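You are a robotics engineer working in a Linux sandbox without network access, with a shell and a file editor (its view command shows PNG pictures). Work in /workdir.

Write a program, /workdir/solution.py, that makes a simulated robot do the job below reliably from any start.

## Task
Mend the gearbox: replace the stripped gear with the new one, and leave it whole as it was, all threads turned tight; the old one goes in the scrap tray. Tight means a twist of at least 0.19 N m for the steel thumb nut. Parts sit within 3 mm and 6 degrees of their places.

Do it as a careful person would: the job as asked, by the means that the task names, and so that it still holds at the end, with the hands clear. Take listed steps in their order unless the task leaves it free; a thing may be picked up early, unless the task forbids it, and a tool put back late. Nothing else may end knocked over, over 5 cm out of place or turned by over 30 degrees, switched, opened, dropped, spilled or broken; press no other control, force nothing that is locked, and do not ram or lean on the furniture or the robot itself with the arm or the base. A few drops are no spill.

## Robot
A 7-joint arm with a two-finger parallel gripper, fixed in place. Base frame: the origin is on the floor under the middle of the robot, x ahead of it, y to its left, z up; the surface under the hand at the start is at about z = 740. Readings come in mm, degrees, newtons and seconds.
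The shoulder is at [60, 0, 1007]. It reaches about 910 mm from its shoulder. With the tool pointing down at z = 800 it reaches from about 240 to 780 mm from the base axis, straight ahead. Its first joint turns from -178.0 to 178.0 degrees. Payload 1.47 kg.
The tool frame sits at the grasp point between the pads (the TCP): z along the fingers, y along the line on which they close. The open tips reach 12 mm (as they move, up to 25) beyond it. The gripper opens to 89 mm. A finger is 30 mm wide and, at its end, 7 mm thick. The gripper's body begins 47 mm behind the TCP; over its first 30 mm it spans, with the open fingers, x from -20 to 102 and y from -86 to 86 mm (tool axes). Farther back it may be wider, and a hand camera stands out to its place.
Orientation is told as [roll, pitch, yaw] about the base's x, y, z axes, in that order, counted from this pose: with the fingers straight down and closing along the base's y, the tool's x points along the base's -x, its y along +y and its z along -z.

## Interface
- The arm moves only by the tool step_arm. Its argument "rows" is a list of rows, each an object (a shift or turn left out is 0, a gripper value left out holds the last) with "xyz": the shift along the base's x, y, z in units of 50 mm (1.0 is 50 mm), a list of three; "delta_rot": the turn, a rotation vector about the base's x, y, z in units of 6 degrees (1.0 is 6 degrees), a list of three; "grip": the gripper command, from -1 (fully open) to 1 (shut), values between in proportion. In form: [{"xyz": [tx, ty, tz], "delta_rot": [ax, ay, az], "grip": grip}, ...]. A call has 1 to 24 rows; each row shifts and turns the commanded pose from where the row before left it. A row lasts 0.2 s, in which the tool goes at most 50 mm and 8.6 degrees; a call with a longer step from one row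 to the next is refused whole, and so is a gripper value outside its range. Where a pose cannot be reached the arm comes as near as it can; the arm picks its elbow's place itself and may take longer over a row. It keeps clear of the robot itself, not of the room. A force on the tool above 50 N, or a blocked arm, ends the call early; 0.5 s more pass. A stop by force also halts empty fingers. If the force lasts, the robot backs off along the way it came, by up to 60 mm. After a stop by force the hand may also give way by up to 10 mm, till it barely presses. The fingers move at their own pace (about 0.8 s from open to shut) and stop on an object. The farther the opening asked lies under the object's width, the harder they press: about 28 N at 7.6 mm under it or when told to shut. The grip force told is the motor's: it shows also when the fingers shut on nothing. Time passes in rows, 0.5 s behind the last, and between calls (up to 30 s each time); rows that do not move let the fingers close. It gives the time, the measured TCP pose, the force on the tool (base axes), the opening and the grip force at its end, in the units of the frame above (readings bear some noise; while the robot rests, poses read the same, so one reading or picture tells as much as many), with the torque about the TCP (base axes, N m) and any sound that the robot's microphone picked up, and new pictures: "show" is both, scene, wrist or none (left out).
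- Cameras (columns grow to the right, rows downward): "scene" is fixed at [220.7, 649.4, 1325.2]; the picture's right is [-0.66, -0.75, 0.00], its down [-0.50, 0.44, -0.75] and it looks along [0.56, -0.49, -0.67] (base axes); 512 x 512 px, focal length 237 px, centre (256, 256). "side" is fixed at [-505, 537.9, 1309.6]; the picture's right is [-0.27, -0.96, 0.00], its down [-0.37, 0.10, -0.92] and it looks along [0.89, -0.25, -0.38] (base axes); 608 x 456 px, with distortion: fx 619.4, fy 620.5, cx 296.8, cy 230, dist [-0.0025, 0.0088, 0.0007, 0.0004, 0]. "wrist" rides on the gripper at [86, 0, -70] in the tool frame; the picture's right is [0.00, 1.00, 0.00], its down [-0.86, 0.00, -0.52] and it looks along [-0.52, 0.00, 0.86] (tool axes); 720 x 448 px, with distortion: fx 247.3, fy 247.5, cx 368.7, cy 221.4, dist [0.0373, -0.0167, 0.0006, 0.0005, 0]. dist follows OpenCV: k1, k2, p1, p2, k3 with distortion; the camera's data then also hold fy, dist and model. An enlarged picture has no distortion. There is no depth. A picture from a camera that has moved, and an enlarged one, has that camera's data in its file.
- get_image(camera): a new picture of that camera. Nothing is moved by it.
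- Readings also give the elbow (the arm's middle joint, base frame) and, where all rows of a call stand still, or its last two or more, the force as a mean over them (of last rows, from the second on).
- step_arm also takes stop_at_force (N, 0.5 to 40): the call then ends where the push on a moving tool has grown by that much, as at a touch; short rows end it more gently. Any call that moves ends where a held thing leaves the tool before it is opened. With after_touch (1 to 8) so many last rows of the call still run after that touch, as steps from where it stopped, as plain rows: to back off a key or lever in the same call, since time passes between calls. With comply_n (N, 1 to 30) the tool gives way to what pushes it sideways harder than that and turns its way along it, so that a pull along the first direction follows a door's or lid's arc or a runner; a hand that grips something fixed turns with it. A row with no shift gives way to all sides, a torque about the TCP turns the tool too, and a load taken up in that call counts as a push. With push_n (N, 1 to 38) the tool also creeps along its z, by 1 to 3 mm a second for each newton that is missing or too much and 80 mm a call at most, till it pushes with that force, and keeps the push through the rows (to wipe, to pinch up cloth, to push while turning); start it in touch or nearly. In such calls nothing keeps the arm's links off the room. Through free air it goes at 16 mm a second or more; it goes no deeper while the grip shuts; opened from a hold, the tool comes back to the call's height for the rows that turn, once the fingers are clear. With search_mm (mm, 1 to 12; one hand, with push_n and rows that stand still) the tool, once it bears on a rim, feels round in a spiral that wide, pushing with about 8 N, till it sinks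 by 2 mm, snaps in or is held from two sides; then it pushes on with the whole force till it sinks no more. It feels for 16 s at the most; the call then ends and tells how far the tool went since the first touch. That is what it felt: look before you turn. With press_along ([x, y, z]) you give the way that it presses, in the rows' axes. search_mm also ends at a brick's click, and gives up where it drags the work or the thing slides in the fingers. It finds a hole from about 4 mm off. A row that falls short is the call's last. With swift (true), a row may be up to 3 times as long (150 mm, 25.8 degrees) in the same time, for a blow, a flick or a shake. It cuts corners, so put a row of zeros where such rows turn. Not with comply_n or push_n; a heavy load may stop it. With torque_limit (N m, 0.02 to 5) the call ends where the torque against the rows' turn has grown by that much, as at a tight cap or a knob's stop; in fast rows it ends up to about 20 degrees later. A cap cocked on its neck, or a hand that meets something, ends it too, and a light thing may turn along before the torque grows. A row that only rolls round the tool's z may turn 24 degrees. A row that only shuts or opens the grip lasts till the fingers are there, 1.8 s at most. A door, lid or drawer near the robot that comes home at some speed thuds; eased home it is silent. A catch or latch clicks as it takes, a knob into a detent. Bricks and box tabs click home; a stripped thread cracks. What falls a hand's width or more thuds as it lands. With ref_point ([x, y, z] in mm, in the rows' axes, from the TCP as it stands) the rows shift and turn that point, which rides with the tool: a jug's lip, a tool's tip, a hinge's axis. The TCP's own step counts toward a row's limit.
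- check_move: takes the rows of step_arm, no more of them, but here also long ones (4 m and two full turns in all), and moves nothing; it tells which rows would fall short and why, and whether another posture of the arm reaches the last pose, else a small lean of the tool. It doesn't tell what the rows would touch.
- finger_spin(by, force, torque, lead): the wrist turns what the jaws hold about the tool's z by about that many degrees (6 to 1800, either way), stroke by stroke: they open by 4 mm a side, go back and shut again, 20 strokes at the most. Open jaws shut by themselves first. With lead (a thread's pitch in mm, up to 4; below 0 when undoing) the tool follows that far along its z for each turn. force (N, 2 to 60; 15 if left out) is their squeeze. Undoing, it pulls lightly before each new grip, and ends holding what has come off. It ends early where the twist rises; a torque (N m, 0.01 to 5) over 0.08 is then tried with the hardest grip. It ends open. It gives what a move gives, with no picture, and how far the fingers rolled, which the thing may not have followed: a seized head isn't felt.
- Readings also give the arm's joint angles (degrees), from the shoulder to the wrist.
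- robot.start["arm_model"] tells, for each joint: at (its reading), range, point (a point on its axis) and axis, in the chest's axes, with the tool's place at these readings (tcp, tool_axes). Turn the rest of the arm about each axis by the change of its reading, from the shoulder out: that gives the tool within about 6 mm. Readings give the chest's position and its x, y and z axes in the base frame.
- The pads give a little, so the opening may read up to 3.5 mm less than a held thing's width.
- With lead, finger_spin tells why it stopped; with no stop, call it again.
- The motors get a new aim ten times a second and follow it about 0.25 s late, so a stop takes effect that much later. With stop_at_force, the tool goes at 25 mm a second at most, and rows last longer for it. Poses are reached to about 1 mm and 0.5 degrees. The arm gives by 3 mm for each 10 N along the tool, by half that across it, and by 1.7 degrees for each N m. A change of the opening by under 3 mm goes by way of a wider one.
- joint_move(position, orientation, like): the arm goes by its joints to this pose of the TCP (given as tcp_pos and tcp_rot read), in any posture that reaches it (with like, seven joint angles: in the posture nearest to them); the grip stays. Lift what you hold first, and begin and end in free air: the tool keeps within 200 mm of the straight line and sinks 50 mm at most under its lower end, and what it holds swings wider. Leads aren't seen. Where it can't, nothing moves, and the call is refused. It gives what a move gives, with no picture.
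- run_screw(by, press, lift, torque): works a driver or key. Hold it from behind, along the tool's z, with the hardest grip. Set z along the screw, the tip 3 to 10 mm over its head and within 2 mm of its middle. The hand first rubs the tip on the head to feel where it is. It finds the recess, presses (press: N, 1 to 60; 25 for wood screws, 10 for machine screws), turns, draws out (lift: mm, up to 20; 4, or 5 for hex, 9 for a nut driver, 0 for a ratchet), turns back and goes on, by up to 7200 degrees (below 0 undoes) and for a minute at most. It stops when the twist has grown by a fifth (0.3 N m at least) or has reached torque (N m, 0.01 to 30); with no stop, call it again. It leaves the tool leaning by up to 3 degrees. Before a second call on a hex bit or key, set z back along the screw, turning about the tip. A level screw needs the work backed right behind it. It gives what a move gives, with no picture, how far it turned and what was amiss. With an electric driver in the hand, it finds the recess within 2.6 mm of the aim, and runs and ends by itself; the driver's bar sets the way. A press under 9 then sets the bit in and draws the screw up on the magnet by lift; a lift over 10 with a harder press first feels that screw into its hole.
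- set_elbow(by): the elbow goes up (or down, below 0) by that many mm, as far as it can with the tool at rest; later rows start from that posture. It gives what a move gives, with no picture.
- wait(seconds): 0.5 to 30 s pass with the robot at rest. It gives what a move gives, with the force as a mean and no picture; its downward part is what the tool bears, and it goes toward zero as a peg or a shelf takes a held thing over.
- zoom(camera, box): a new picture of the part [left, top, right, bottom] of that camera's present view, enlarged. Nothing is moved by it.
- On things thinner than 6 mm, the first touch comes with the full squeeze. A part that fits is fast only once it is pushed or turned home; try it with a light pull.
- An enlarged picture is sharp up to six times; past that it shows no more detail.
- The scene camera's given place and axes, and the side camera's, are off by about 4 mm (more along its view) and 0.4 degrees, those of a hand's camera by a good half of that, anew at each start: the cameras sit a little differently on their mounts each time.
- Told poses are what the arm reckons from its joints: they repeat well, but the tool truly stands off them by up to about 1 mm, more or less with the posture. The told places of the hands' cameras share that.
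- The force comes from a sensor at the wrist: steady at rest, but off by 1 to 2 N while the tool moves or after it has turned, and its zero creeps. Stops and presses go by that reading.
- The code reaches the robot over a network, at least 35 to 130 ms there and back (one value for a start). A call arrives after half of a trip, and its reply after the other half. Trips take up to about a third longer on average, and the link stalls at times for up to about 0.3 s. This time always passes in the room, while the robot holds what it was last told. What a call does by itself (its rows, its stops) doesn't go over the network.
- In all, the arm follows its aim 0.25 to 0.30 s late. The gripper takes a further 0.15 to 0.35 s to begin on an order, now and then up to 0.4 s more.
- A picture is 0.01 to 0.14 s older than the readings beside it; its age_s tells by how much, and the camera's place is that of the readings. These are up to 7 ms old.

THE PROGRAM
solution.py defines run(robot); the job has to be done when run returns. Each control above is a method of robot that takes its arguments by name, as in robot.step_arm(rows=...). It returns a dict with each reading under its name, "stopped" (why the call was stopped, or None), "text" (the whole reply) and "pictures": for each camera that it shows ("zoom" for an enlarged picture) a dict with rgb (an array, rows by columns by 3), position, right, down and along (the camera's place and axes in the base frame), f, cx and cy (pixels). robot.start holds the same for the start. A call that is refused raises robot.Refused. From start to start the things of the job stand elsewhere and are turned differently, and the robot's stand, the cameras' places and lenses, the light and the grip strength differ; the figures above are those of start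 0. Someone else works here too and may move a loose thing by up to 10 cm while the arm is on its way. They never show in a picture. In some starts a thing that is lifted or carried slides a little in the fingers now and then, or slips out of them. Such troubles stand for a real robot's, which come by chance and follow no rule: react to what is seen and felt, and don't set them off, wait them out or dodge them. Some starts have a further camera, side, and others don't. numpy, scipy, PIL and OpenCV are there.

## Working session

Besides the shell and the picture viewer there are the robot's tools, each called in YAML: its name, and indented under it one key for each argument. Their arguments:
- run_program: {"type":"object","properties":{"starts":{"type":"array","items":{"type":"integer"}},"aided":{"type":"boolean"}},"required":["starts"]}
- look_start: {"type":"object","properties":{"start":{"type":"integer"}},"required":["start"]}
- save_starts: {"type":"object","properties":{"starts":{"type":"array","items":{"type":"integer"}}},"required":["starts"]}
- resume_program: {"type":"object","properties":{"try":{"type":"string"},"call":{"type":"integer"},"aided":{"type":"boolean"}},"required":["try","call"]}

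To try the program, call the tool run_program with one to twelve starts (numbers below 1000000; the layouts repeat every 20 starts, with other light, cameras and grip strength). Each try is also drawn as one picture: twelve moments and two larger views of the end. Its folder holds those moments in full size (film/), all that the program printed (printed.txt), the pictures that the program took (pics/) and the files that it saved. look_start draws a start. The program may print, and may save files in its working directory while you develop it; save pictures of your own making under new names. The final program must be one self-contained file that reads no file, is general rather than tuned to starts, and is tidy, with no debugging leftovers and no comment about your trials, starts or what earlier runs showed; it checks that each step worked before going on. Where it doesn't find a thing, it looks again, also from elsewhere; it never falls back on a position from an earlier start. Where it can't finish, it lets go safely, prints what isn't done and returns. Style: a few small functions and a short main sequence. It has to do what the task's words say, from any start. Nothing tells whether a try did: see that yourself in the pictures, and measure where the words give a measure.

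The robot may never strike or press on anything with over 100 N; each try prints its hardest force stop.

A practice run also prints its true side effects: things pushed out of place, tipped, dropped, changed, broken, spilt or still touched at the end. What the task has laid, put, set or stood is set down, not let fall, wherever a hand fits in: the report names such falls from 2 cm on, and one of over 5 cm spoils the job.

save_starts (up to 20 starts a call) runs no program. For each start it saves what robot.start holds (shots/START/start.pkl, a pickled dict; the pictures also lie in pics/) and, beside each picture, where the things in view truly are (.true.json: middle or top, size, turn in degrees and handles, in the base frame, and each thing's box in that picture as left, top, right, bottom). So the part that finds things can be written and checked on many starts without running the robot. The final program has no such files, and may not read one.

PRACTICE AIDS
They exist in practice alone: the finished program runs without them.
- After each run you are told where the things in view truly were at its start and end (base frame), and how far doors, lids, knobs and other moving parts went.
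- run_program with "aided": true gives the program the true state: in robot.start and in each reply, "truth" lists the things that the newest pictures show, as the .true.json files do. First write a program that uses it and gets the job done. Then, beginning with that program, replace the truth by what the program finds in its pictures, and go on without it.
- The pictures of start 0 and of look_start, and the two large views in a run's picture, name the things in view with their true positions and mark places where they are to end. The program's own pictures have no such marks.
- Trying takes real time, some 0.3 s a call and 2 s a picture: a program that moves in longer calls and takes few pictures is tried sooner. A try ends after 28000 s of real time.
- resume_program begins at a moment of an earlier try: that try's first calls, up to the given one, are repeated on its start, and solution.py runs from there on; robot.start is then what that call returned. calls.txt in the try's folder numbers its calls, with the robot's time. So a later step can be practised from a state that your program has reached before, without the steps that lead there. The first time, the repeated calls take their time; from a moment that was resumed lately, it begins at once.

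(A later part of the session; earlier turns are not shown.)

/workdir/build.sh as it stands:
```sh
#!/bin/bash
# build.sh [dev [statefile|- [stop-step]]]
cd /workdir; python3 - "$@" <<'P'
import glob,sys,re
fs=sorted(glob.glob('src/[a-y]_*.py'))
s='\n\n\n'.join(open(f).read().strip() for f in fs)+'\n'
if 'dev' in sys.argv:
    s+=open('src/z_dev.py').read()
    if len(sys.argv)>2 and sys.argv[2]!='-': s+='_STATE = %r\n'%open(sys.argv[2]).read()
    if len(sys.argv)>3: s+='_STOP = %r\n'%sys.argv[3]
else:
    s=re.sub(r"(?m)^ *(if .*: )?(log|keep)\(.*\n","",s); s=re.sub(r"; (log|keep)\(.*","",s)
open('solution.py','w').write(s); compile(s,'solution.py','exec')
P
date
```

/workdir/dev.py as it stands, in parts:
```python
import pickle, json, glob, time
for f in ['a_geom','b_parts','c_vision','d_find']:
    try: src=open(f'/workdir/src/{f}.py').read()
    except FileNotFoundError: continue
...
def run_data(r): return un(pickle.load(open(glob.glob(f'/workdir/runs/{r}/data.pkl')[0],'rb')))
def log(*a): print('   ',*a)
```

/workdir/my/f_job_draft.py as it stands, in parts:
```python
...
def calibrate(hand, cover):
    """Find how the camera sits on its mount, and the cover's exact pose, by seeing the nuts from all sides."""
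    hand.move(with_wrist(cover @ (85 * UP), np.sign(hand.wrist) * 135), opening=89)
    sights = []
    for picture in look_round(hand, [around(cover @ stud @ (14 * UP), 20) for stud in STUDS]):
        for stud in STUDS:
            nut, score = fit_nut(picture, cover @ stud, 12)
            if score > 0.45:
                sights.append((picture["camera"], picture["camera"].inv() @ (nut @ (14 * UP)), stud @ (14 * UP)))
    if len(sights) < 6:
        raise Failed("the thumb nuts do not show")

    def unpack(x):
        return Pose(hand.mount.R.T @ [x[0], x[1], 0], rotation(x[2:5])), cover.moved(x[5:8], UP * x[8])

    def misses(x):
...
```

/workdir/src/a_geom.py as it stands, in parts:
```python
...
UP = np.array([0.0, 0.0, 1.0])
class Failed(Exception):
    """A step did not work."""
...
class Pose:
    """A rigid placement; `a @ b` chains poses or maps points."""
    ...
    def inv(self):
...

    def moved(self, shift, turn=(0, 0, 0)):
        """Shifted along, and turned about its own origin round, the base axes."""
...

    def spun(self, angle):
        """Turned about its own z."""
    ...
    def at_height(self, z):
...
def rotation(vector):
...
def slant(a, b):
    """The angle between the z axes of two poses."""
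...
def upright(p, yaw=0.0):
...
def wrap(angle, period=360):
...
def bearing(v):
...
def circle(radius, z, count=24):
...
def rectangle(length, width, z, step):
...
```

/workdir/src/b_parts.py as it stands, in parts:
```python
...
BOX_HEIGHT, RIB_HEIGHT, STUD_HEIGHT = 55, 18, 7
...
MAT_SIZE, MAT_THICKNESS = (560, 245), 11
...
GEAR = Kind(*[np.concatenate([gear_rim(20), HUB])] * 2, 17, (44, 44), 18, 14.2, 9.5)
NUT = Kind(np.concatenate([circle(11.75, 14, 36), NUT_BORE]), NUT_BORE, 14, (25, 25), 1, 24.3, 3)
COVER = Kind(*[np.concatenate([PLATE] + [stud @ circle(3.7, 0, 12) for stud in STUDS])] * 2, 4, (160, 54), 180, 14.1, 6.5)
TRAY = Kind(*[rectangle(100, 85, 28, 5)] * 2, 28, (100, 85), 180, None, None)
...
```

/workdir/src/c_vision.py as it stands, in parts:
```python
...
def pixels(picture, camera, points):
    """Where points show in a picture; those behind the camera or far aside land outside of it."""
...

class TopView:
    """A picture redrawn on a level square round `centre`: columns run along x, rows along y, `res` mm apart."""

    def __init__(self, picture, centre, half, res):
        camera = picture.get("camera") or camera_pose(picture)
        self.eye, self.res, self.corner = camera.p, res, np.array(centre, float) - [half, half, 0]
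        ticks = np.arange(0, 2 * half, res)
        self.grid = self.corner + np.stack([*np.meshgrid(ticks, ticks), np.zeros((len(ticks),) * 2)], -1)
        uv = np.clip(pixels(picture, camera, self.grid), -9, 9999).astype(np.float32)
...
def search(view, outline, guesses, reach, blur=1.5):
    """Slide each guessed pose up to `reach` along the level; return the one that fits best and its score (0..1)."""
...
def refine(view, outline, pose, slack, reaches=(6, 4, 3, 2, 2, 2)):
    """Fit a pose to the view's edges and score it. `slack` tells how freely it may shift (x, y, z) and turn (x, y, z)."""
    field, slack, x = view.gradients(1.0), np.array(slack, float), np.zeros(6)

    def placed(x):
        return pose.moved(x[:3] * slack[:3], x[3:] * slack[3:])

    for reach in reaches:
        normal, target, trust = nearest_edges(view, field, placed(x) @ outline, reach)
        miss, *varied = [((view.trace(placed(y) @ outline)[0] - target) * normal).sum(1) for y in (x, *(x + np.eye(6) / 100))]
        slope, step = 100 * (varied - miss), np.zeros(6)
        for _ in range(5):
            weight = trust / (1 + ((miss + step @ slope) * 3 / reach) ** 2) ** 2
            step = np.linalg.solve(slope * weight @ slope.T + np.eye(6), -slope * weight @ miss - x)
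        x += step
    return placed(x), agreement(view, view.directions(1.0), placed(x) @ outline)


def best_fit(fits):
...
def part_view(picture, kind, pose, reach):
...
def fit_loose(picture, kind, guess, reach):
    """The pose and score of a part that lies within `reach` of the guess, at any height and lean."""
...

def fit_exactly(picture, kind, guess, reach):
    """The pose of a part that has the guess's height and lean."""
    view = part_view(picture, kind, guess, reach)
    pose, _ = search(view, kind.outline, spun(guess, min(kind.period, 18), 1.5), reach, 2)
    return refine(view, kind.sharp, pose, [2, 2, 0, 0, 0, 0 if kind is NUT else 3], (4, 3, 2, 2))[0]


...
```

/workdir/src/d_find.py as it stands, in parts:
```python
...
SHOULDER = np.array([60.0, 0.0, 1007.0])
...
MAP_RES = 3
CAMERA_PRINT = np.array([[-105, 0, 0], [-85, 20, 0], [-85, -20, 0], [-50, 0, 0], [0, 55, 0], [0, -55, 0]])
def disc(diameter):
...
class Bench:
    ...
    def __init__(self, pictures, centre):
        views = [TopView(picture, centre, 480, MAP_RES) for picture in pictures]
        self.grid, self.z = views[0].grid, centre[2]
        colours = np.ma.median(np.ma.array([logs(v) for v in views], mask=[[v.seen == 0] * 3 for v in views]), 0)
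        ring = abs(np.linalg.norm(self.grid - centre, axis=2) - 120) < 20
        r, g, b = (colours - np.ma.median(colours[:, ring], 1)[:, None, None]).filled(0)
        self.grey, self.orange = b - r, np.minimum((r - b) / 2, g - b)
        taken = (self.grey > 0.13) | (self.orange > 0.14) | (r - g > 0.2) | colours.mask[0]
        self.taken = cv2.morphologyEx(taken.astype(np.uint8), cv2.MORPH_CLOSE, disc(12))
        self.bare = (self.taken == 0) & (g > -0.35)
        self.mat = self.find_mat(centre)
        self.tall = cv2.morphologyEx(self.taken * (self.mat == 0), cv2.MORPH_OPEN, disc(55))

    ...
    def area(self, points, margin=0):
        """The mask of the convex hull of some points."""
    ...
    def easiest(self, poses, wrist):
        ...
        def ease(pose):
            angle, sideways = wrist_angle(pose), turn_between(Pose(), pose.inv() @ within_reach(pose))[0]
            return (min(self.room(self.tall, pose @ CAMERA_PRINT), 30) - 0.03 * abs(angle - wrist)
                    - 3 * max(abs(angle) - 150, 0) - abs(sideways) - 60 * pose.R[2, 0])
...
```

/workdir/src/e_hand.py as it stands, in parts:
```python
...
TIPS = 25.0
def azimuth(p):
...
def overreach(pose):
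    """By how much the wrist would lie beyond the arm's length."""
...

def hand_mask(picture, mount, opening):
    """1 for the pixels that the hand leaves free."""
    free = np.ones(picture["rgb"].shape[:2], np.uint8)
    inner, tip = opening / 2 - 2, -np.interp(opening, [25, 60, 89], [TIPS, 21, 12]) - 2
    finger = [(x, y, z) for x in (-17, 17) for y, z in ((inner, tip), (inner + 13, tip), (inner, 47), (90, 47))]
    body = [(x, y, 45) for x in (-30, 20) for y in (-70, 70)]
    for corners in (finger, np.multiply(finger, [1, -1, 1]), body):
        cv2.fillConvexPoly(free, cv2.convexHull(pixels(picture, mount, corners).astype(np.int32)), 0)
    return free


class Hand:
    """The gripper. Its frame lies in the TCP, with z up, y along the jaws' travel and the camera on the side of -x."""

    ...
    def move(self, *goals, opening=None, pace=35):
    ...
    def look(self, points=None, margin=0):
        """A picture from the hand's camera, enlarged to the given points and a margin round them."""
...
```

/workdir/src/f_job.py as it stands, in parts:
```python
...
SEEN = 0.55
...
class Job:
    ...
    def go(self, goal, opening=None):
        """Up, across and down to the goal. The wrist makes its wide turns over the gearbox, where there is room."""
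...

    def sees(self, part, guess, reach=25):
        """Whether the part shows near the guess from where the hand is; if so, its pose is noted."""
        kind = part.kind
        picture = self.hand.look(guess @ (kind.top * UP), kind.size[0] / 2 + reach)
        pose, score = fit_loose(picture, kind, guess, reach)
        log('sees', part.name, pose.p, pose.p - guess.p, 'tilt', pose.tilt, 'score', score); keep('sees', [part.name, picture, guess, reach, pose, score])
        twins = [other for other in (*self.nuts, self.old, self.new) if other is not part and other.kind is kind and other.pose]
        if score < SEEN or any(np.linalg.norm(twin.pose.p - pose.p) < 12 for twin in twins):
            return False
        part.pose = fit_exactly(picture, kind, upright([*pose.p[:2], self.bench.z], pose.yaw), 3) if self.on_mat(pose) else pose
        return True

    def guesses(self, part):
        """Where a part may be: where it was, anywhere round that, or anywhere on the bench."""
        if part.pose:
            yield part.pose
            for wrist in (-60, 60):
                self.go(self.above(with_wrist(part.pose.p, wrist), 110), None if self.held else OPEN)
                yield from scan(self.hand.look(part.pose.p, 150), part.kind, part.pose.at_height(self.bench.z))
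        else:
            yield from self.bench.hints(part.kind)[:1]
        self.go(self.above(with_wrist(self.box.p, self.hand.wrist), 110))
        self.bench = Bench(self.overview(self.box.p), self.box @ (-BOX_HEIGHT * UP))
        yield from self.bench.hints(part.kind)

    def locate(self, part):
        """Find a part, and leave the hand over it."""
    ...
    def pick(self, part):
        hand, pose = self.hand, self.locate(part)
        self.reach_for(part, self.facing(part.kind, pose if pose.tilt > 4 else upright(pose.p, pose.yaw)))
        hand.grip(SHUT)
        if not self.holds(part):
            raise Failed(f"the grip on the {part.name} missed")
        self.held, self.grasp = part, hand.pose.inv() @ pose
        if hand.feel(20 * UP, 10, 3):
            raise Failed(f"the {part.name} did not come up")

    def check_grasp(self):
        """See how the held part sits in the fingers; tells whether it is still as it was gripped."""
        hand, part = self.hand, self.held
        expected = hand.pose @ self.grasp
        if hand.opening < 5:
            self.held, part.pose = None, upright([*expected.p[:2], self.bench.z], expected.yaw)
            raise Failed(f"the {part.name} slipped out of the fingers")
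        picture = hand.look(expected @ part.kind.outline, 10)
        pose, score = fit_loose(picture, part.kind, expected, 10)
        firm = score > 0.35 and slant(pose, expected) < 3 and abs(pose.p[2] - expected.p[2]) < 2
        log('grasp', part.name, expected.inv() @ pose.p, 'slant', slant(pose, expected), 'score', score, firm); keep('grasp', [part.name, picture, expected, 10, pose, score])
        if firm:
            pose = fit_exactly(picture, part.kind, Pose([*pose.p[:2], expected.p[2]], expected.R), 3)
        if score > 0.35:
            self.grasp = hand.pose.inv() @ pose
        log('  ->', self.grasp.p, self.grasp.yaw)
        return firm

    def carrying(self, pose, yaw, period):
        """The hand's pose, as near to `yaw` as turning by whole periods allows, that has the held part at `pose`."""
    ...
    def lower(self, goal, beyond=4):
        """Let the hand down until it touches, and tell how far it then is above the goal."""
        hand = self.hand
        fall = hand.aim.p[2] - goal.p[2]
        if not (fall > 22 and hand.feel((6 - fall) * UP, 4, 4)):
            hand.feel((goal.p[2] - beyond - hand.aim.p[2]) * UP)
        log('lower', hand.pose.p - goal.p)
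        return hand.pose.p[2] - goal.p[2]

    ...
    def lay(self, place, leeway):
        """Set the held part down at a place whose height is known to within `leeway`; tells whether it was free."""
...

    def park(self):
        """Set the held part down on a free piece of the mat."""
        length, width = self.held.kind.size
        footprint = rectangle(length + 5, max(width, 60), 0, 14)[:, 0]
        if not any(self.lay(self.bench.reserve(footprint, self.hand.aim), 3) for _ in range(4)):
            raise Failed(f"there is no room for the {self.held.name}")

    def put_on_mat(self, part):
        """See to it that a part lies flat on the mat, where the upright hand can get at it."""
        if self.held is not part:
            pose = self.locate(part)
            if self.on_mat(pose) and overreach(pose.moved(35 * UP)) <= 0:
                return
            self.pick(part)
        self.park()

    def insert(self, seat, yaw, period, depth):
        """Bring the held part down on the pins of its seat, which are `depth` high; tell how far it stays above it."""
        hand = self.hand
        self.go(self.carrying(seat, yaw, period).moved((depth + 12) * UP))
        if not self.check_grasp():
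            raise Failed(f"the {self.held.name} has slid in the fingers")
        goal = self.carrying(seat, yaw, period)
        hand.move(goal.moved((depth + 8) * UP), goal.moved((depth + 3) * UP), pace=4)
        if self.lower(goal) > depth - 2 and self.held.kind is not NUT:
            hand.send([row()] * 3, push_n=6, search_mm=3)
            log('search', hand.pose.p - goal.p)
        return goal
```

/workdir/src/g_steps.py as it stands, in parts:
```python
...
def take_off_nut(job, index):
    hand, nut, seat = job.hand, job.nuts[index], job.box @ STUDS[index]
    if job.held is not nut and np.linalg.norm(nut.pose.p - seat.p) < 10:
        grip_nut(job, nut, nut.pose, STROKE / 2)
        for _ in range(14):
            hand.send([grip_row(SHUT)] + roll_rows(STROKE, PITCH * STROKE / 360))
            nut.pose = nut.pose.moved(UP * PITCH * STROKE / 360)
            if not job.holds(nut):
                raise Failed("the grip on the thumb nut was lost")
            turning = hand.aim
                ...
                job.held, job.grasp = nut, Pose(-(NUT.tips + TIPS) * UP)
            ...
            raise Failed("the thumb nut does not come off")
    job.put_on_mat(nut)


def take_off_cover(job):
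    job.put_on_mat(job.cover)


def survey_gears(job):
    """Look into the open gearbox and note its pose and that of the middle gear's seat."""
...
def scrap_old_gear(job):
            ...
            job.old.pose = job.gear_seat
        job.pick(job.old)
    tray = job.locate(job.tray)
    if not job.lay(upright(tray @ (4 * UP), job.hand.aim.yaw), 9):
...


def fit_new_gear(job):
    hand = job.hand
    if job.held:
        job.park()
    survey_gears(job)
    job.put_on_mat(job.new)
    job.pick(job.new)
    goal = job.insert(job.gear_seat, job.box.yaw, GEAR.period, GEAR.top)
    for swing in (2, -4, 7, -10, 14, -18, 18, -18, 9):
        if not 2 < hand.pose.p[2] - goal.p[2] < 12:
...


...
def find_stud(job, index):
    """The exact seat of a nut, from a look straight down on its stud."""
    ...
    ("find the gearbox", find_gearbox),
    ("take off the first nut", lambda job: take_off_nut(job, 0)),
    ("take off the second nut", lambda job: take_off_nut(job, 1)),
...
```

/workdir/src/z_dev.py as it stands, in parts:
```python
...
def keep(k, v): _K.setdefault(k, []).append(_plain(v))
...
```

View /workdir/my/m.png

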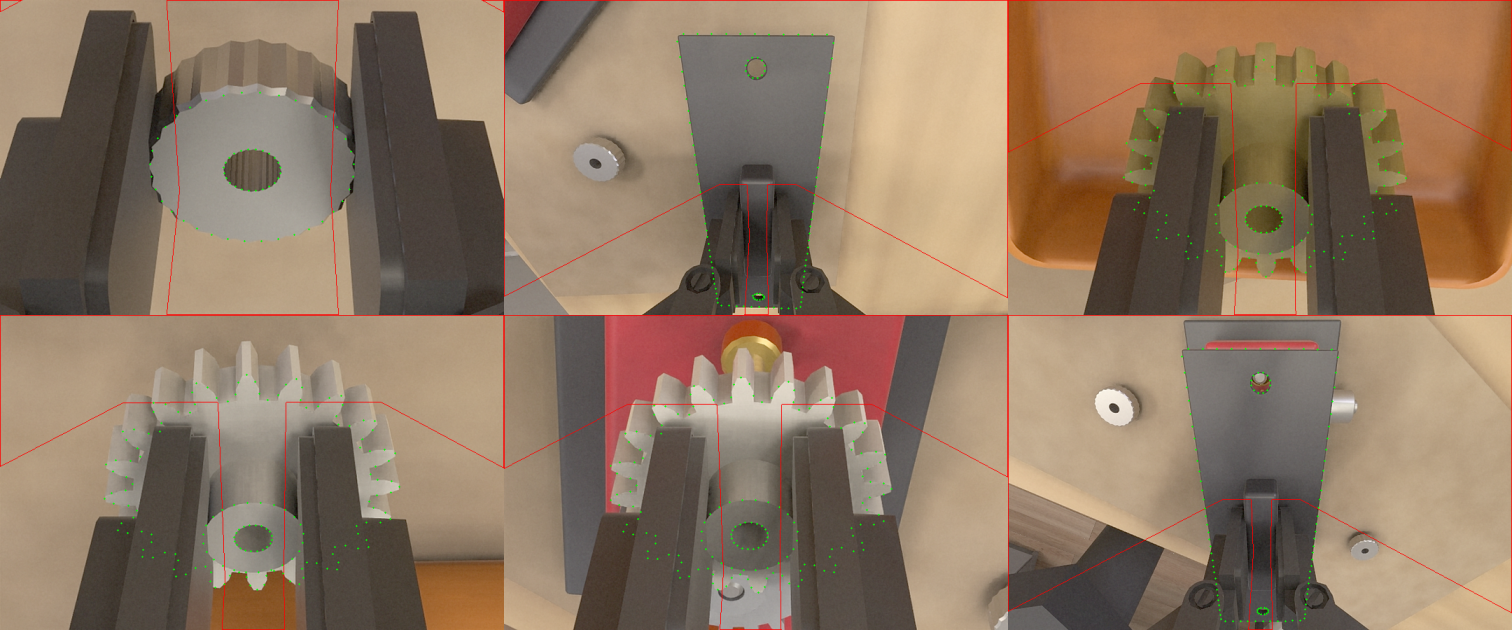

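```bash
cd /workdir && cat > ed.py <<'E'
def sub(f,*pairs):
    p=f'/workdir/src/{f}.py'; s=open(p).read()
    for a,b in zip(pairs[::2],pairs[1::2]):
        assert s.count(a)==1,(f,s.count(a),a)
        s=s.replace(a,b)
    open(p,'w').write(s)
def redef(f,name,new):
    """replace a def (function or method) by name"""
    import ast
    p=f'/workdir/src/{f}.py'; s=open(p).read(); L=s.split('\n')
    n=[x for x in ast.walk(ast.parse(s)) if isinstance(x,ast.FunctionDef) and x.name==name]; assert len(n)==1,(name,len(n))
    L[n[0].lineno-1:n[0].end_lineno]=new.strip('\n').split('\n') if new.strip() else []
    import re
    s=re.sub(r'\n{4,}','\n\n\n','\n'.join(L)); s=re.sub(r'\n{3,}(    )',r'\n\n\1',s)
    open(p,'w').write(s)
E
python3 - <<'E'
from ed import *
redef('e_hand','hand_mask','''
def hand_mask(picture, mount, opening):
    """1 for the pixels that the hand leaves free."""
    free = np.ones(picture["rgb"].shape[:2], np.uint8)
    inner, tip = opening / 2 - 0.5, -np.interp(opening, [25, 43, 60, 89], [TIPS, 24, 21, 12]) - 0.5
    pad = [(x, inner + y, tip + z) for x in (-15.5, 15.5) for y in (0, 9) for z in (0, 45)]
    link = [(x, y, z) for x in (-15.5, 15.5) for y, z in ((inner, tip + 15), (inner + 13, tip + 15), (inner, 47), (90, 47))]
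    body = [(x, y, 45) for x in (-30, 20) for y in (0, 70)]
    for corners in (pad, link, body):
        for side in (1, -1):
            blank(free, pixels(picture, mount, np.multiply(corners, [1, side, 1])))
    return free
''')
sub('c_vision','''class TopView:''','''def blank(mask, uv):
    cv2.fillConvexPoly(mask, cv2.convexHull(np.clip(uv, -9999, 9999).reshape(-1, 2).astype(np.int32)), 0)


class TopView:''',
'''        return pose.moved(x[:3] * slack[:3], x[3:] * slack[3:])''','''        return pose @ Pose(x[:3] * slack[:3], rotation(x[3:] * slack[3:]))''',
'''`slack` tells how freely it may shift (x, y, z) and turn (x, y, z)."""''','''`slack` tells how freely it may shift along and turn about its axes."""''',
'''def fit_exactly(''','''def fit_held(picture, kind, expected):
    """The pose and score of a part between the pads, which leave it free to slide and swing in their plane only."""
    view, slack = part_view(picture, kind, expected, 12), [3, 0.5, 0.5, 0.05, 1, 0.2 if kind is COVER else 3]
    stayed = refine(view, kind.outline, expected, slack, (3, 2, 2, 2))
    swung = [pose for swing in range(-25, 26, 5) for pose in
             spun(expected @ Pose(kind.top * UP, rotation([0, swing, 0])) @ Pose(-kind.top * UP), 18 if kind is GEAR else 1)]
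    slid = refine(view, kind.outline, search(view, kind.outline, swung, 12, 2)[0], np.multiply(slack, [1, 1, 6, 1, 4, 1]))
    return slid if slid[1] > stayed[1] + 0.1 else stayed


def scan(picture, kind, near):
    """The likeliest pose of an upright part within 130 mm of a place: on the mat, beside it, or up on the gearbox."""
    fits = []
    for rise in (-MAT_THICKNESS, 0, 18, 37, BOX_HEIGHT):
        guess = upright(near.p + rise * UP, near.yaw)
        view = TopView(picture, guess @ (kind.top * UP), 130 + kind.size[0] / 2, 0.4 + kind.size[0] / 200)
        fits.append(search(view, kind.outline, spun(guess, kind.period, 3), 130))
    log('scan', [(f[0].p, round(float(f[1]), 2)) for f in fits]); keep('scan', [picture, near])
    return best_fit(fits)


def fit_exactly(''')
sub('b_parts','circle(3.7, 0, 12)','circle(3.7, 0, 16)')
redef('d_find','reserve','''
    def free_place(self, size, start, parts):
        """A pose for the hand, near its pose `start`, to lay down a part of this size on the mat, clear of other parts."""
        blocked = self.taken | (self.mat == 0)
        for part in parts:
            blocked |= self.area(part.pose @ part.kind.outline)
        clear, open_air = self.clearance(blocked), self.clearance(self.tall)
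        footprint = np.concatenate([rectangle(size[0] + 5, width, 0, 14)[:, 0] for width in (20, 60)])
        places = self.grid[::3, ::3][self.mat[::3, ::3] > 0]
        radius = np.linalg.norm((places - SHOULDER)[:, :2], axis=1)
        effort = 0.03 * np.linalg.norm((places - start.p)[:, :2], axis=1) + 0.3 * abs(radius - np.clip(radius, 300, 660))
        options = []
        for turn in range(-90, 91, 10):
            R = rotation(UP * (start.yaw + turn))
            wrist = wrap(azimuth(places) - 180 - start.yaw - turn)
            room = self.least(clear, places[:, None] + footprint @ R.T)
            score = (np.minimum(room, 25) + 3 * np.minimum(room, 6) - effort - 0.02 * abs(turn) - np.maximum(abs(wrist) - 145, 0)
                     + 0.4 * np.minimum(self.least(open_air, places[:, None] + CAMERA_PRINT @ R.T), 30))
            options.append((Pose(places[score.argmax()], R), score.max()))
        log('place', best_fit(options)[0].p, best_fit(options)[1])
        return best_fit(options)[0]
''')
redef('d_find','room','''
    def clearance(self, blocked):
        """A map of the distance from the blocked cells, negative inside of them."""
        outside, inside = (cv2.distanceTransform(mask.astype(np.uint8), cv2.DIST_L2, 5) for mask in (blocked == 0, blocked > 0))
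        return (outside - inside) * MAP_RES

    def least(self, values, points):
        """For each set of points, the least of a map's values under it."""
        cells = self.cells(points)
        return values[cells[..., 1], cells[..., 0]].min(-1)
''')
sub('d_find','min(self.room(self.tall, pose @ CAMERA_PRINT), 30)','min(self.least(self.open_air, pose @ CAMERA_PRINT), 30)',
'clear, open_air = self.clearance(blocked), self.clearance(self.tall)','clear = self.clearance(blocked)','self.least(open_air, places','self.least(self.open_air, places',
'self.tall = cv2.morphologyEx(self.taken * (self.mat == 0), cv2.MORPH_OPEN, disc(55))','self.open_air = self.clearance(cv2.morphologyEx(self.taken * (self.mat == 0), cv2.MORPH_OPEN, disc(55)))')
redef('f_job','on_mat','''
    def others(self, part):
        return [other for other in (*self.nuts, self.cover, self.old, self.new, self.tray) if other is not part and other.pose]

    def look_for(self, part, place, margin):
        """A picture of a place, in which the part's look-alikes are blanked."""
        picture = self.hand.look(place, margin)
        for other in self.others(part):
            if other.kind is part.kind:
                blank(picture["free"], pixels(picture, picture["camera"], other.pose @ (other.kind.outline * [1.2, 1.2, 1])))
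        return picture
''')
redef('f_job','sees','''
    def sees(self, part, guess, reach=25):
        """Whether the part shows near the guess from where the hand is; if so, its pose is noted."""
        kind = part.kind
        picture = self.look_for(part, guess @ (kind.top * UP), kind.size[0] / 2 + reach)
        pose, score = fit_loose(picture, kind, guess, reach)
        log('sees', part.name, pose.p, pose.p - guess.p, 'tilt', pose.tilt, 'score', score); keep('sees', [part.name, picture, guess, reach, pose, score])
        if score < SEEN:
            return False
        for level in [self.bench.z] + [self.box.p[2]] * (kind is COVER):
            if pose.tilt < 3 and abs(pose.p[2] - level) < 3.5:
                pose = fit_exactly(picture, kind, upright([*pose.p[:2], level], pose.yaw), 3)
        part.pose = pose
        return True
''')
sub('f_job','''                yield from scan(self.hand.look(part.pose.p, 150), part.kind, part.pose.at_height(self.bench.z))
''','''                guess, score = scan(self.look_for(part, part.pose.p, 150), part.kind, part.pose.at_height(self.bench.z))
                if score > 0.3:
                    yield guess
''','''        hand, pose = self.hand, self.locate(part)
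''','''        """Grip and lift a part that has just been seen."""
        hand, pose = self.hand, part.pose
''','''        self.held, self.grasp = part, hand.pose.inv() @ pose
''','''        grasp = hand.pose.inv() @ pose
        self.held, self.grasp = part, grasp.spun(wrap(grasp.yaw, part.kind.period) - grasp.yaw)
''','fit_loose(picture, part.kind, expected, 10)','fit_held(picture, part.kind, expected)','firm = score > 0.35','firm = score > 0.45','if score > 0.35:','if score > 0.45:',
'''            pose = fit_exactly(picture, part.kind, Pose([*pose.p[:2], expected.p[2]], expected.R), 3)''','''            pose = fit_exactly(picture, part.kind, Pose([*pose.p[:2], expected.p[2]], expected.R), 1.5)''')
redef('f_job','park','''
    def park(self):
        """Set the held part down on a free piece of the mat."""
        part = self.held
        for _ in range(4):
            place = self.bench.free_place(part.kind.size, self.hand.aim, self.others(part))
            if self.lay(place, 3):
                return
            self.bench.taken |= self.bench.area(place @ part.kind.outline)
        raise Failed(f"there is no room for the {part.name}")
''')
redef('f_job','put_on_mat','''
    def handy(self, pose):
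        """Whether a part lies flat on the mat, where the upright hand can get at it."""
        return pose.tilt < 1 and abs(pose.p[2] - self.bench.z) < 1 and overreach(pose.moved(35 * UP)) <= 0

    def put_on_mat(self, part):
        if self.held:
            self.park()
        if not self.handy(part.pose) and not self.handy(self.locate(part)):
            self.pick(part)
            self.park()

    def fetch(self, part):
        """Take a part squarely in hand."""
        self.locate(part)
        self.put_on_mat(part)
        self.pick(part)
''')
sub('g_steps','''        job.pick(job.old)
''','''        job.locate(job.old)
        job.pick(job.old)
''','''    if job.held:
        job.park()
    survey_gears(job)
    job.put_on_mat(job.new)
    job.pick(job.new)
''','''    job.put_on_mat(job.new)
    survey_gears(job)
    job.fetch(job.new)
''','''    if job.held:
        job.park()
    survey_gears(job)
    job.put_on_mat(job.cover)
    job.pick(job.cover)
''','''    job.put_on_mat(job.cover)
    survey_gears(job)
    job.fetch(job.cover)
''','''    if job.held:
        job.park()
    seat = find_stud(job, index)
    job.put_on_mat(nut)
    job.pick(nut)
''','''    job.put_on_mat(nut)
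    seat = find_stud(job, index)
    job.fetch(nut)
''','''    ("take off the first nut"''','''    ("find the new gear", lambda job: job.locate(job.new)),
    ("take off the first nut"''')
E
sed -i "s/for f in \['a_geom','b_parts','c_vision','d_find'\]/for f in ['a_geom','b_parts','c_vision','d_find','e_hand']/" dev.py; echo "def keep(*a): pass
KIND=lambda n:{'c':COVER,'t':NUT}.get(n[0],TRAY if 'tray' in n else GEAR)" >> dev.py
cat > t10.py <<'E'
exec(open('dev.py').read())
for s in (3,6,7):
    D=run_data(f'008_start{s}')
    for n,p,g,r,pose,sc in D['grasp']:
        k=KIND(n); y=bearing(p['camera'].R[:,2]); g=g.spun(k.period*round(wrap(y-g.yaw)/k.period))
        t0=time.time(); q,sc=fit_held(p,k,g); print(s,n,g.inv()@q.p,round(slant(g,q),2),round(sc,2),round(time.time()-t0,1))
E
python3 t10.py; ./build.sh dev
```

```text
3 thumb nut [ 0.12 -0.34 -0.18] 0.46 0.86 0.1
3 thumb nut [-0.04 -0.45 -0.13] 0.39 0.88 0.1
3 cover [0.15 0.27 0.12] 0.08 0.81 0.3
3 stripped gear [-0.29  0.06  0.09] 0.02 0.51 0.4
3 new gear [-0.06 -0.29  0.14] 0.12 0.48 0.4
3 cover [-5.96 -1.49 -1.12] 1.64 0.7 0.2
3 cover [ 6.5   0.28 -0.33] 0.54 0.88 0.2
3 cover [ 0.22 -0.18 -0.14] 0.08 0.78 0.2
3 cover [-0.76  0.13 -0.04] 0.09 0.76 0.2
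3 cover [-0.25  0.16 -0.64] 0.51 0.86 0.2
6 thumb nut [-0.32  0.14 -0.02] 0.08 0.87 0.1
6 thumb nut [ 0.28 -0.12 -0.06] 0.05 0.77 0.1
6 cover [-0.43  0.3   2.07] 1.1 0.85 0.2
6 stripped gear [0.02 0.26 0.14] 0.08 0.5 0.4
6 new gear [ 0.02 -0.8   0.21] 0.26 0.56 0.4
6 new gear [-0.01 -0.36  0.08] 0.08 0.5 0.4
6 cover [-0.05  0.32 -0.02] 0.05 0.76 0.2
7 thumb nut [0.83 0.19 0.25] 0.27 0.86 0.1
7 thumb nut [-0.15 -0.24 -0.15] 0.51 0.84 0.1
7 cover [-0.44  0.45  0.27] 0.02 0.85 0.2
7 stripped gear [0.33 0.45 0.26] 0.05 0.57 0.4
7 new gear [-0.84  0.32  0.06] 0.09 0.59 0.4
7 new gear [ 0.19 -0.01 -0.03] 0.03 0.46 0.4
7 cover [ 0.6   0.17 -0.11] 0.18 0.84 0.2
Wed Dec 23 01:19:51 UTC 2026
```

```bash
cd /workdir && python3 - <<'E'
from ed import *
sub('f_job','''        hand = self.hand
        self.go(self.carrying(seat, yaw, period).moved((depth + 12) * UP))
''','''        hand, overhang = self.hand, 70 * (self.held.kind is COVER)
        self.go(self.carrying(seat, yaw, period) @ Pose([-overhang, 0, depth + 12]))
''','''        hand.move(goal.moved((depth + 8) * UP), goal.moved((depth + 3) * UP), pace=4)
''','''        hand.move(goal.moved((depth + 9) * UP), goal.moved((depth + 4) * UP), pace=20)
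''')
E
./build.sh dev
```

```text
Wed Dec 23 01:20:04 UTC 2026
```

run_program:
  starts: [3,0,4,9,1,2]

```text
start 3: the program ran to its end; ended at 328 s after 169 calls; force stops 0; side effects: gb cover is still touched; picture: runs/009_start3/film.png
truly, at the start (base frame, mm): gearbox housing middle [447.0, 269.0, 784.0], turned -73.0 degrees; brass pinion middle [429.0, 310.0, 796.0], turned -73.0 degrees; large gear middle [451.0, 236.0, 796.0], turned -73.0 degrees; new gear middle [530.0, 138.0, 759.0], turned 15.0 degrees; gear cover middle [442.0, 267.0, 815.0], turned -73.0 degrees; steel thumb nut middle [422.0, 334.0, 817.0], turned -73.0 degrees; steel thumb nut middle [462.0, 201.0, 817.0], turned -73.0 degrees; stripped gear middle [439.0, 279.0, 796.0], turned -73.0 degrees; scrap top [351.0, 432.0, 755.0], turned -46.0 degrees; scrap tray middle [351.0, 432.0, 765.0], turned -46.0 degrees; brown work mat middle [453.0, 246.0, 745.0], turned -46.0 degrees
truly, at the end (base frame, mm): gearbox housing middle [447.0, 269.0, 784.0], turned -73.0 degrees; brass pinion middle [429.0, 309.0, 796.0], turned -73.0 degrees; large gear middle [451.0, 236.0, 796.0], turned -73.0 degrees; new gear middle [438.0, 278.0, 796.0], turned 35.0 degrees; gear cover middle [421.0, 335.0, 833.0], turned -73.0 degrees; steel thumb nut middle [331.0, 318.0, 758.0], turned 57.0 degrees; steel thumb nut middle [555.0, 229.0, 758.0], turned 58.0 degrees; stripped gear middle [351.0, 433.0, 763.0], turned -54.0 degrees; scrap top [351.0, 432.0, 755.0], turned -46.0 degrees; brown work mat middle [453.0, 246.0, 745.0], turned -46.0 degrees; scrap tray middle [351.0, 432.0, 765.0], turned -46.0 degrees; gearbox leaflet middle [684.0, 448.0, 873.0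], turned -62.0 degrees; red t-shirt middle [312.0, 731.0, 779.0], its own corners (two of the hem, then the upper outer ends) [[373.0, 707.0, 745.0], [304.0, 709.0, 745.0], [245.0, 815.0, 745.0], [323.0, 777.0, 745.0]], the middle of its top edge [314.0, 755.0, 823.0], 17% lying open; white basket middle [290.0, 735.0, 770.0], turned -45.0 degrees
fit the new gear: the grip on the new gear missed
fit the cover: the cover has slid in the fingers
fit the cover: the cover has slid in the fingers
Not done: fit the cover; start the first nut; tighten the first nut; start the second nut; tighten the second nut

start 0: the program ran to its end; ended at 340 s after 182 calls; force stops 0; side effects: none; picture: runs/009_start0/film.png
truly, at the start (base frame, mm): gearbox housing middle [564.0, 287.0, 784.0], turned -35.0 degrees; large gear middle [588.0, 263.0, 796.0], turned -35.0 degrees; new gear middle [734.0, 144.0, 759.0], turned 57.0 degrees; gear cover middle [561.0, 282.0, 815.0], turned -35.0 degrees; steel thumb nut middle [504.0, 322.0, 817.0], turned -35.0 degrees; steel thumb nut middle [617.0, 242.0, 817.0], turned -35.0 degrees; scrap top [426.0, 409.0, 755.0], turned 98.0 degrees; scrap tray middle [426.0, 409.0, 765.0], turned 98.0 degrees; brown work mat middle [527.0, 286.0, 745.0], turned -45.0 degrees
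truly, at the end (base frame, mm): gearbox housing middle [564.0, 288.0, 784.0], turned -35.0 degrees; large gear middle [588.0, 264.0, 796.0], turned -35.0 degrees; new gear middle [552.0, 290.0, 796.0], turned -53.0 degrees; gear cover middle [560.0, 284.0, 815.0], turned -35.0 degrees; steel thumb nut middle [423.0, 298.0, 758.0], turned 96.0 degrees; steel thumb nut middle [688.0, 215.0, 758.0], turned 165.0 degrees; stripped gear middle [425.0, 411.0, 763.0], turned -10.0 degrees; scrap top [426.0, 409.0, 755.0], turned 98.0 degrees; brown work mat middle [527.0, 287.0, 745.0], turned -45.0 degrees; gearbox leaflet middle [807.0, 469.0, 873.0], turned -34.0 degrees; folded blue t-shirt middle [988.0, 100.0, 771.0], turned -44.0 degrees; folded blue t-shirt middle [991.0, 110.0, 750.0], turned -46.0 degrees; scrap tray middle [426.0, 409.0, 765.0], turned 98.0 degrees
fit the new gear: the grip on the new gear missed
start the first nut: a move was cut short
start the first nut: the thumb nut slipped out of the fingers
Not done: start the first nut; tighten the first nut; start the second nut; tighten the second nut

start 4: the program ran to its end; ended at 517 s after 267 calls; force stops 0; side effects: none; picture: runs/009_start4/film.png
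truly, at the start (base frame, mm): gearbox housing middle [439.0, 194.0, 784.0], turned -38.0 degrees; brass pinion middle [400.0, 216.0, 796.0], turned -38.0 degrees; large gear middle [461.0, 169.0, 796.0], turned -38.0 degrees; new gear middle [622.0, 276.0, 755.0], turned -48.0 degrees; gear cover middle [435.0, 189.0, 815.0], turned -38.0 degrees; steel thumb nut middle [381.0, 232.0, 817.0], turned -38.0 degrees; steel thumb nut middle [489.0, 146.0, 817.0], turned -38.0 degrees; stripped gear middle [427.0, 197.0, 796.0], turned -38.0 degrees; scrap top [484.0, 364.0, 755.0], turned -96.0 degrees; red t-shirt middle [241.0, 731.0, 779.0], its own corners (two of the hem, then the upper outer ends) [[302.0, 707.0, 745.0], [233.0, 709.0, 745.0], [174.0, 815.0, 745.0], [252.0, 777.0, 745.0]], the middle of its top edge [243.0, 755.0, 823.0], 17% lying open; white basket middle [219.0, 735.0, 770.0], turned -45.0 degrees; scrap tray middle [484.0, 364.0, 765.0], turned -96.0 degrees; brown work mat middle [437.0, 254.0, 745.0], turned -42.0 degrees
truly, at the end (base frame, mm): gearbox housing middle [438.0, 194.0, 784.0], turned -38.0 degrees; brass pinion middle [400.0, 216.0, 796.0], turned -38.0 degrees; large gear middle [460.0, 169.0, 796.0], turned -38.0 degrees; new gear middle [425.0, 196.0, 796.0], turned -129.0 degrees; gear cover middle [434.0, 190.0, 815.0], turned 142.0 degrees; steel thumb nut middle [380.0, 232.0, 817.0], turned -93.0 degrees; steel thumb nut middle [488.0, 146.0, 817.0], turned -84.0 degrees; stripped gear middle [485.0, 362.0, 763.0], turned 155.0 degrees; scrap top [485.0, 364.0, 755.0], turned -96.0 degrees; brown work mat middle [437.0, 255.0, 745.0], turned -42.0 degrees; scrap tray middle [485.0, 364.0, 765.0], turned -96.0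 degrees; gearbox leaflet middle [661.0, 507.0, 873.0], turned -44.0 degrees

start 9: the program ran to its end; ended at 528 s after 289 calls; force stops 0; side effects: none; picture: runs/009_start9/film.png
truly, at the start (base frame, mm): gearbox housing middle [382.0, -31.0, 784.0], turned -81.0 degrees; brass pinion middle [369.0, 12.0, 796.0], turned -81.0 degrees; large gear middle [381.0, -64.0, 796.0], turned -81.0 degrees; new gear middle [490.0, -102.0, 759.0], turned 175.0 degrees; gear cover middle [376.0, -32.0, 815.0], turned -81.0 degrees; steel thumb nut middle [365.0, 37.0, 817.0], turned -81.0 degrees; steel thumb nut middle [387.0, -100.0, 817.0], turned -81.0 degrees; stripped gear middle [375.0, -20.0, 796.0], turned -81.0 degrees; scrap top [444.0, 145.0, 755.0], turned -84.0 degrees; brown work mat middle [411.0, -65.0, 745.0], turned -84.0 degrees; scrap tray middle [444.0, 145.0, 765.0], turned -84.0 degrees; gearbox leaflet middle [741.0, 3.0, 873.0], turned -103.0 degrees
truly, at the end (base frame, mm): gearbox housing middle [381.0, -30.0, 784.0], turned -81.0 degrees; brass pinion middle [369.0, 13.0, 796.0], turned -81.0 degrees; large gear middle [380.0, -64.0, 796.0], turned -81.0 degrees; new gear middle [374.0, -20.0, 796.0], turned 80.0 degrees; gear cover middle [376.0, -31.0, 815.0], turned 99.0 degrees; steel thumb nut middle [365.0, 37.0, 817.0], turned 72.0 degrees; steel thumb nut middle [386.0, -99.0, 817.0], turned -124.0 degrees; stripped gear middle [445.0, 149.0, 763.0], turned -55.0 degrees; scrap top [444.0, 145.0, 755.0], turned -84.0 degrees; brown work mat middle [412.0, -65.0, 745.0], turned -84.0 degrees; scrap tray middle [444.0, 145.0, 765.0], turned -84.0 degrees; gearbox leaflet middle [741.0, 3.0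, 873.0], turned -103.0 degrees

start 1: the program ran to its end; ended at 512 s after 263 calls; force stops 0; side effects: none; picture: runs/009_start1/film.png
truly, at the start (base frame, mm): gearbox housing middle [312.0, 323.0, 784.0], turned -62.0 degrees; brass pinion middle [287.0, 359.0, 796.0], turned -62.0 degrees; large gear middle [322.0, 291.0, 796.0], turned -62.0 degrees; new gear middle [366.0, 466.0, 759.0], turned 53.0 degrees; gear cover middle [307.0, 320.0, 815.0], turned -62.0 degrees; steel thumb nut middle [275.0, 381.0, 817.0], turned -62.0 degrees; steel thumb nut middle [339.0, 259.0, 817.0], turned -62.0 degrees; stripped gear middle [303.0, 330.0, 796.0], turned -62.0 degrees; scrap top [455.0, 425.0, 752.0], turned -117.0 degrees; brown work mat middle [349.0, 328.0, 745.0], turned -45.0 degrees
truly, at the end (base frame, mm): gearbox housing middle [311.0, 321.0, 784.0], turned -62.0 degrees; brass pinion middle [285.0, 357.0, 796.0], turned -63.0 degrees; large gear middle [321.0, 289.0, 796.0], turned -63.0 degrees; new gear middle [300.0, 328.0, 796.0], turned 27.0 degrees; gear cover middle [306.0, 318.0, 815.0], turned 118.0 degrees; steel thumb nut middle [274.0, 379.0, 817.0], turned 108.0 degrees; steel thumb nut middle [338.0, 257.0, 817.0], turned -88.0 degrees; stripped gear middle [458.0, 422.0, 761.0], turned -175.0 degrees; scrap top [457.0, 426.0, 752.0], turned -118.0 degrees; brown work mat middle [349.0, 328.0, 745.0], turned -45.0 degrees; scrap tray middle [458.0, 427.0, 762.0], turned -118.0 degrees; gearbox leaflet middle [642.0, 528.0, 873.0], turned -46.0 degrees

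start 2: the program ran to its end; ended at 520 s after 266 calls; force stops 0; side effects: none; picture: runs/009_start2/film.png
truly, at the start (base frame, mm): gearbox housing middle [527.0, 205.0, 784.0], turned -57.0 degrees; brass pinion middle [498.0, 239.0, 796.0], turned -57.0 degrees; large gear middle [540.0, 174.0, 796.0], turned -57.0 degrees; new gear middle [585.0, 329.0, 748.0], turned 112.0 degrees; gear cover middle [522.0, 202.0, 815.0], turned -57.0 degrees; steel thumb nut middle [484.0, 260.0, 817.0], turned -57.0 degrees; steel thumb nut middle [560.0, 144.0, 817.0], turned -57.0 degrees; stripped gear middle [517.0, 212.0, 796.0], turned -57.0 degrees; scrap top [396.0, 358.0, 755.0], turned -37.0 degrees; brown work mat middle [525.0, 189.0, 745.0], turned -37.0 degrees
truly, at the end (base frame, mm): gearbox housing middle [527.0, 206.0, 784.0], turned -57.0 degrees; brass pinion middle [498.0, 240.0, 796.0], turned -57.0 degrees; large gear middle [539.0, 175.0, 796.0], turned -57.0 degrees; new gear middle [515.0, 212.0, 796.0], turned -3.0 degrees; gear cover middle [522.0, 203.0, 815.0], turned 123.0 degrees; steel thumb nut middle [484.0, 261.0, 817.0], turned 125.0 degrees; steel thumb nut middle [559.0, 144.0, 817.0], turned -73.0 degrees; stripped gear middle [398.0, 360.0, 763.0], turned -40.0 degrees; scrap top [397.0, 359.0, 755.0], turned -37.0 degrees; brown work mat middle [526.0, 190.0, 745.0], turned -37.0 degrees; scrap tray middle [397.0, 359.0, 765.0], turned -37.0 degrees; gearbox leaflet middle [666.0, 503.0, 873.0], turned -51.0 degrees; red t-shirt middle [312.0, 660.0, 779.0], its own corners (two of the hem, then the upper outer ends) [[373.0, 636.0, 745.0], [304.0, 638.0, 745.0], [245.0, 744.0, 745.0],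 [323.0, 706.0, 745.0]], the middle of its top edge [314.0, 685.0, 823.0], 17% lying open
```

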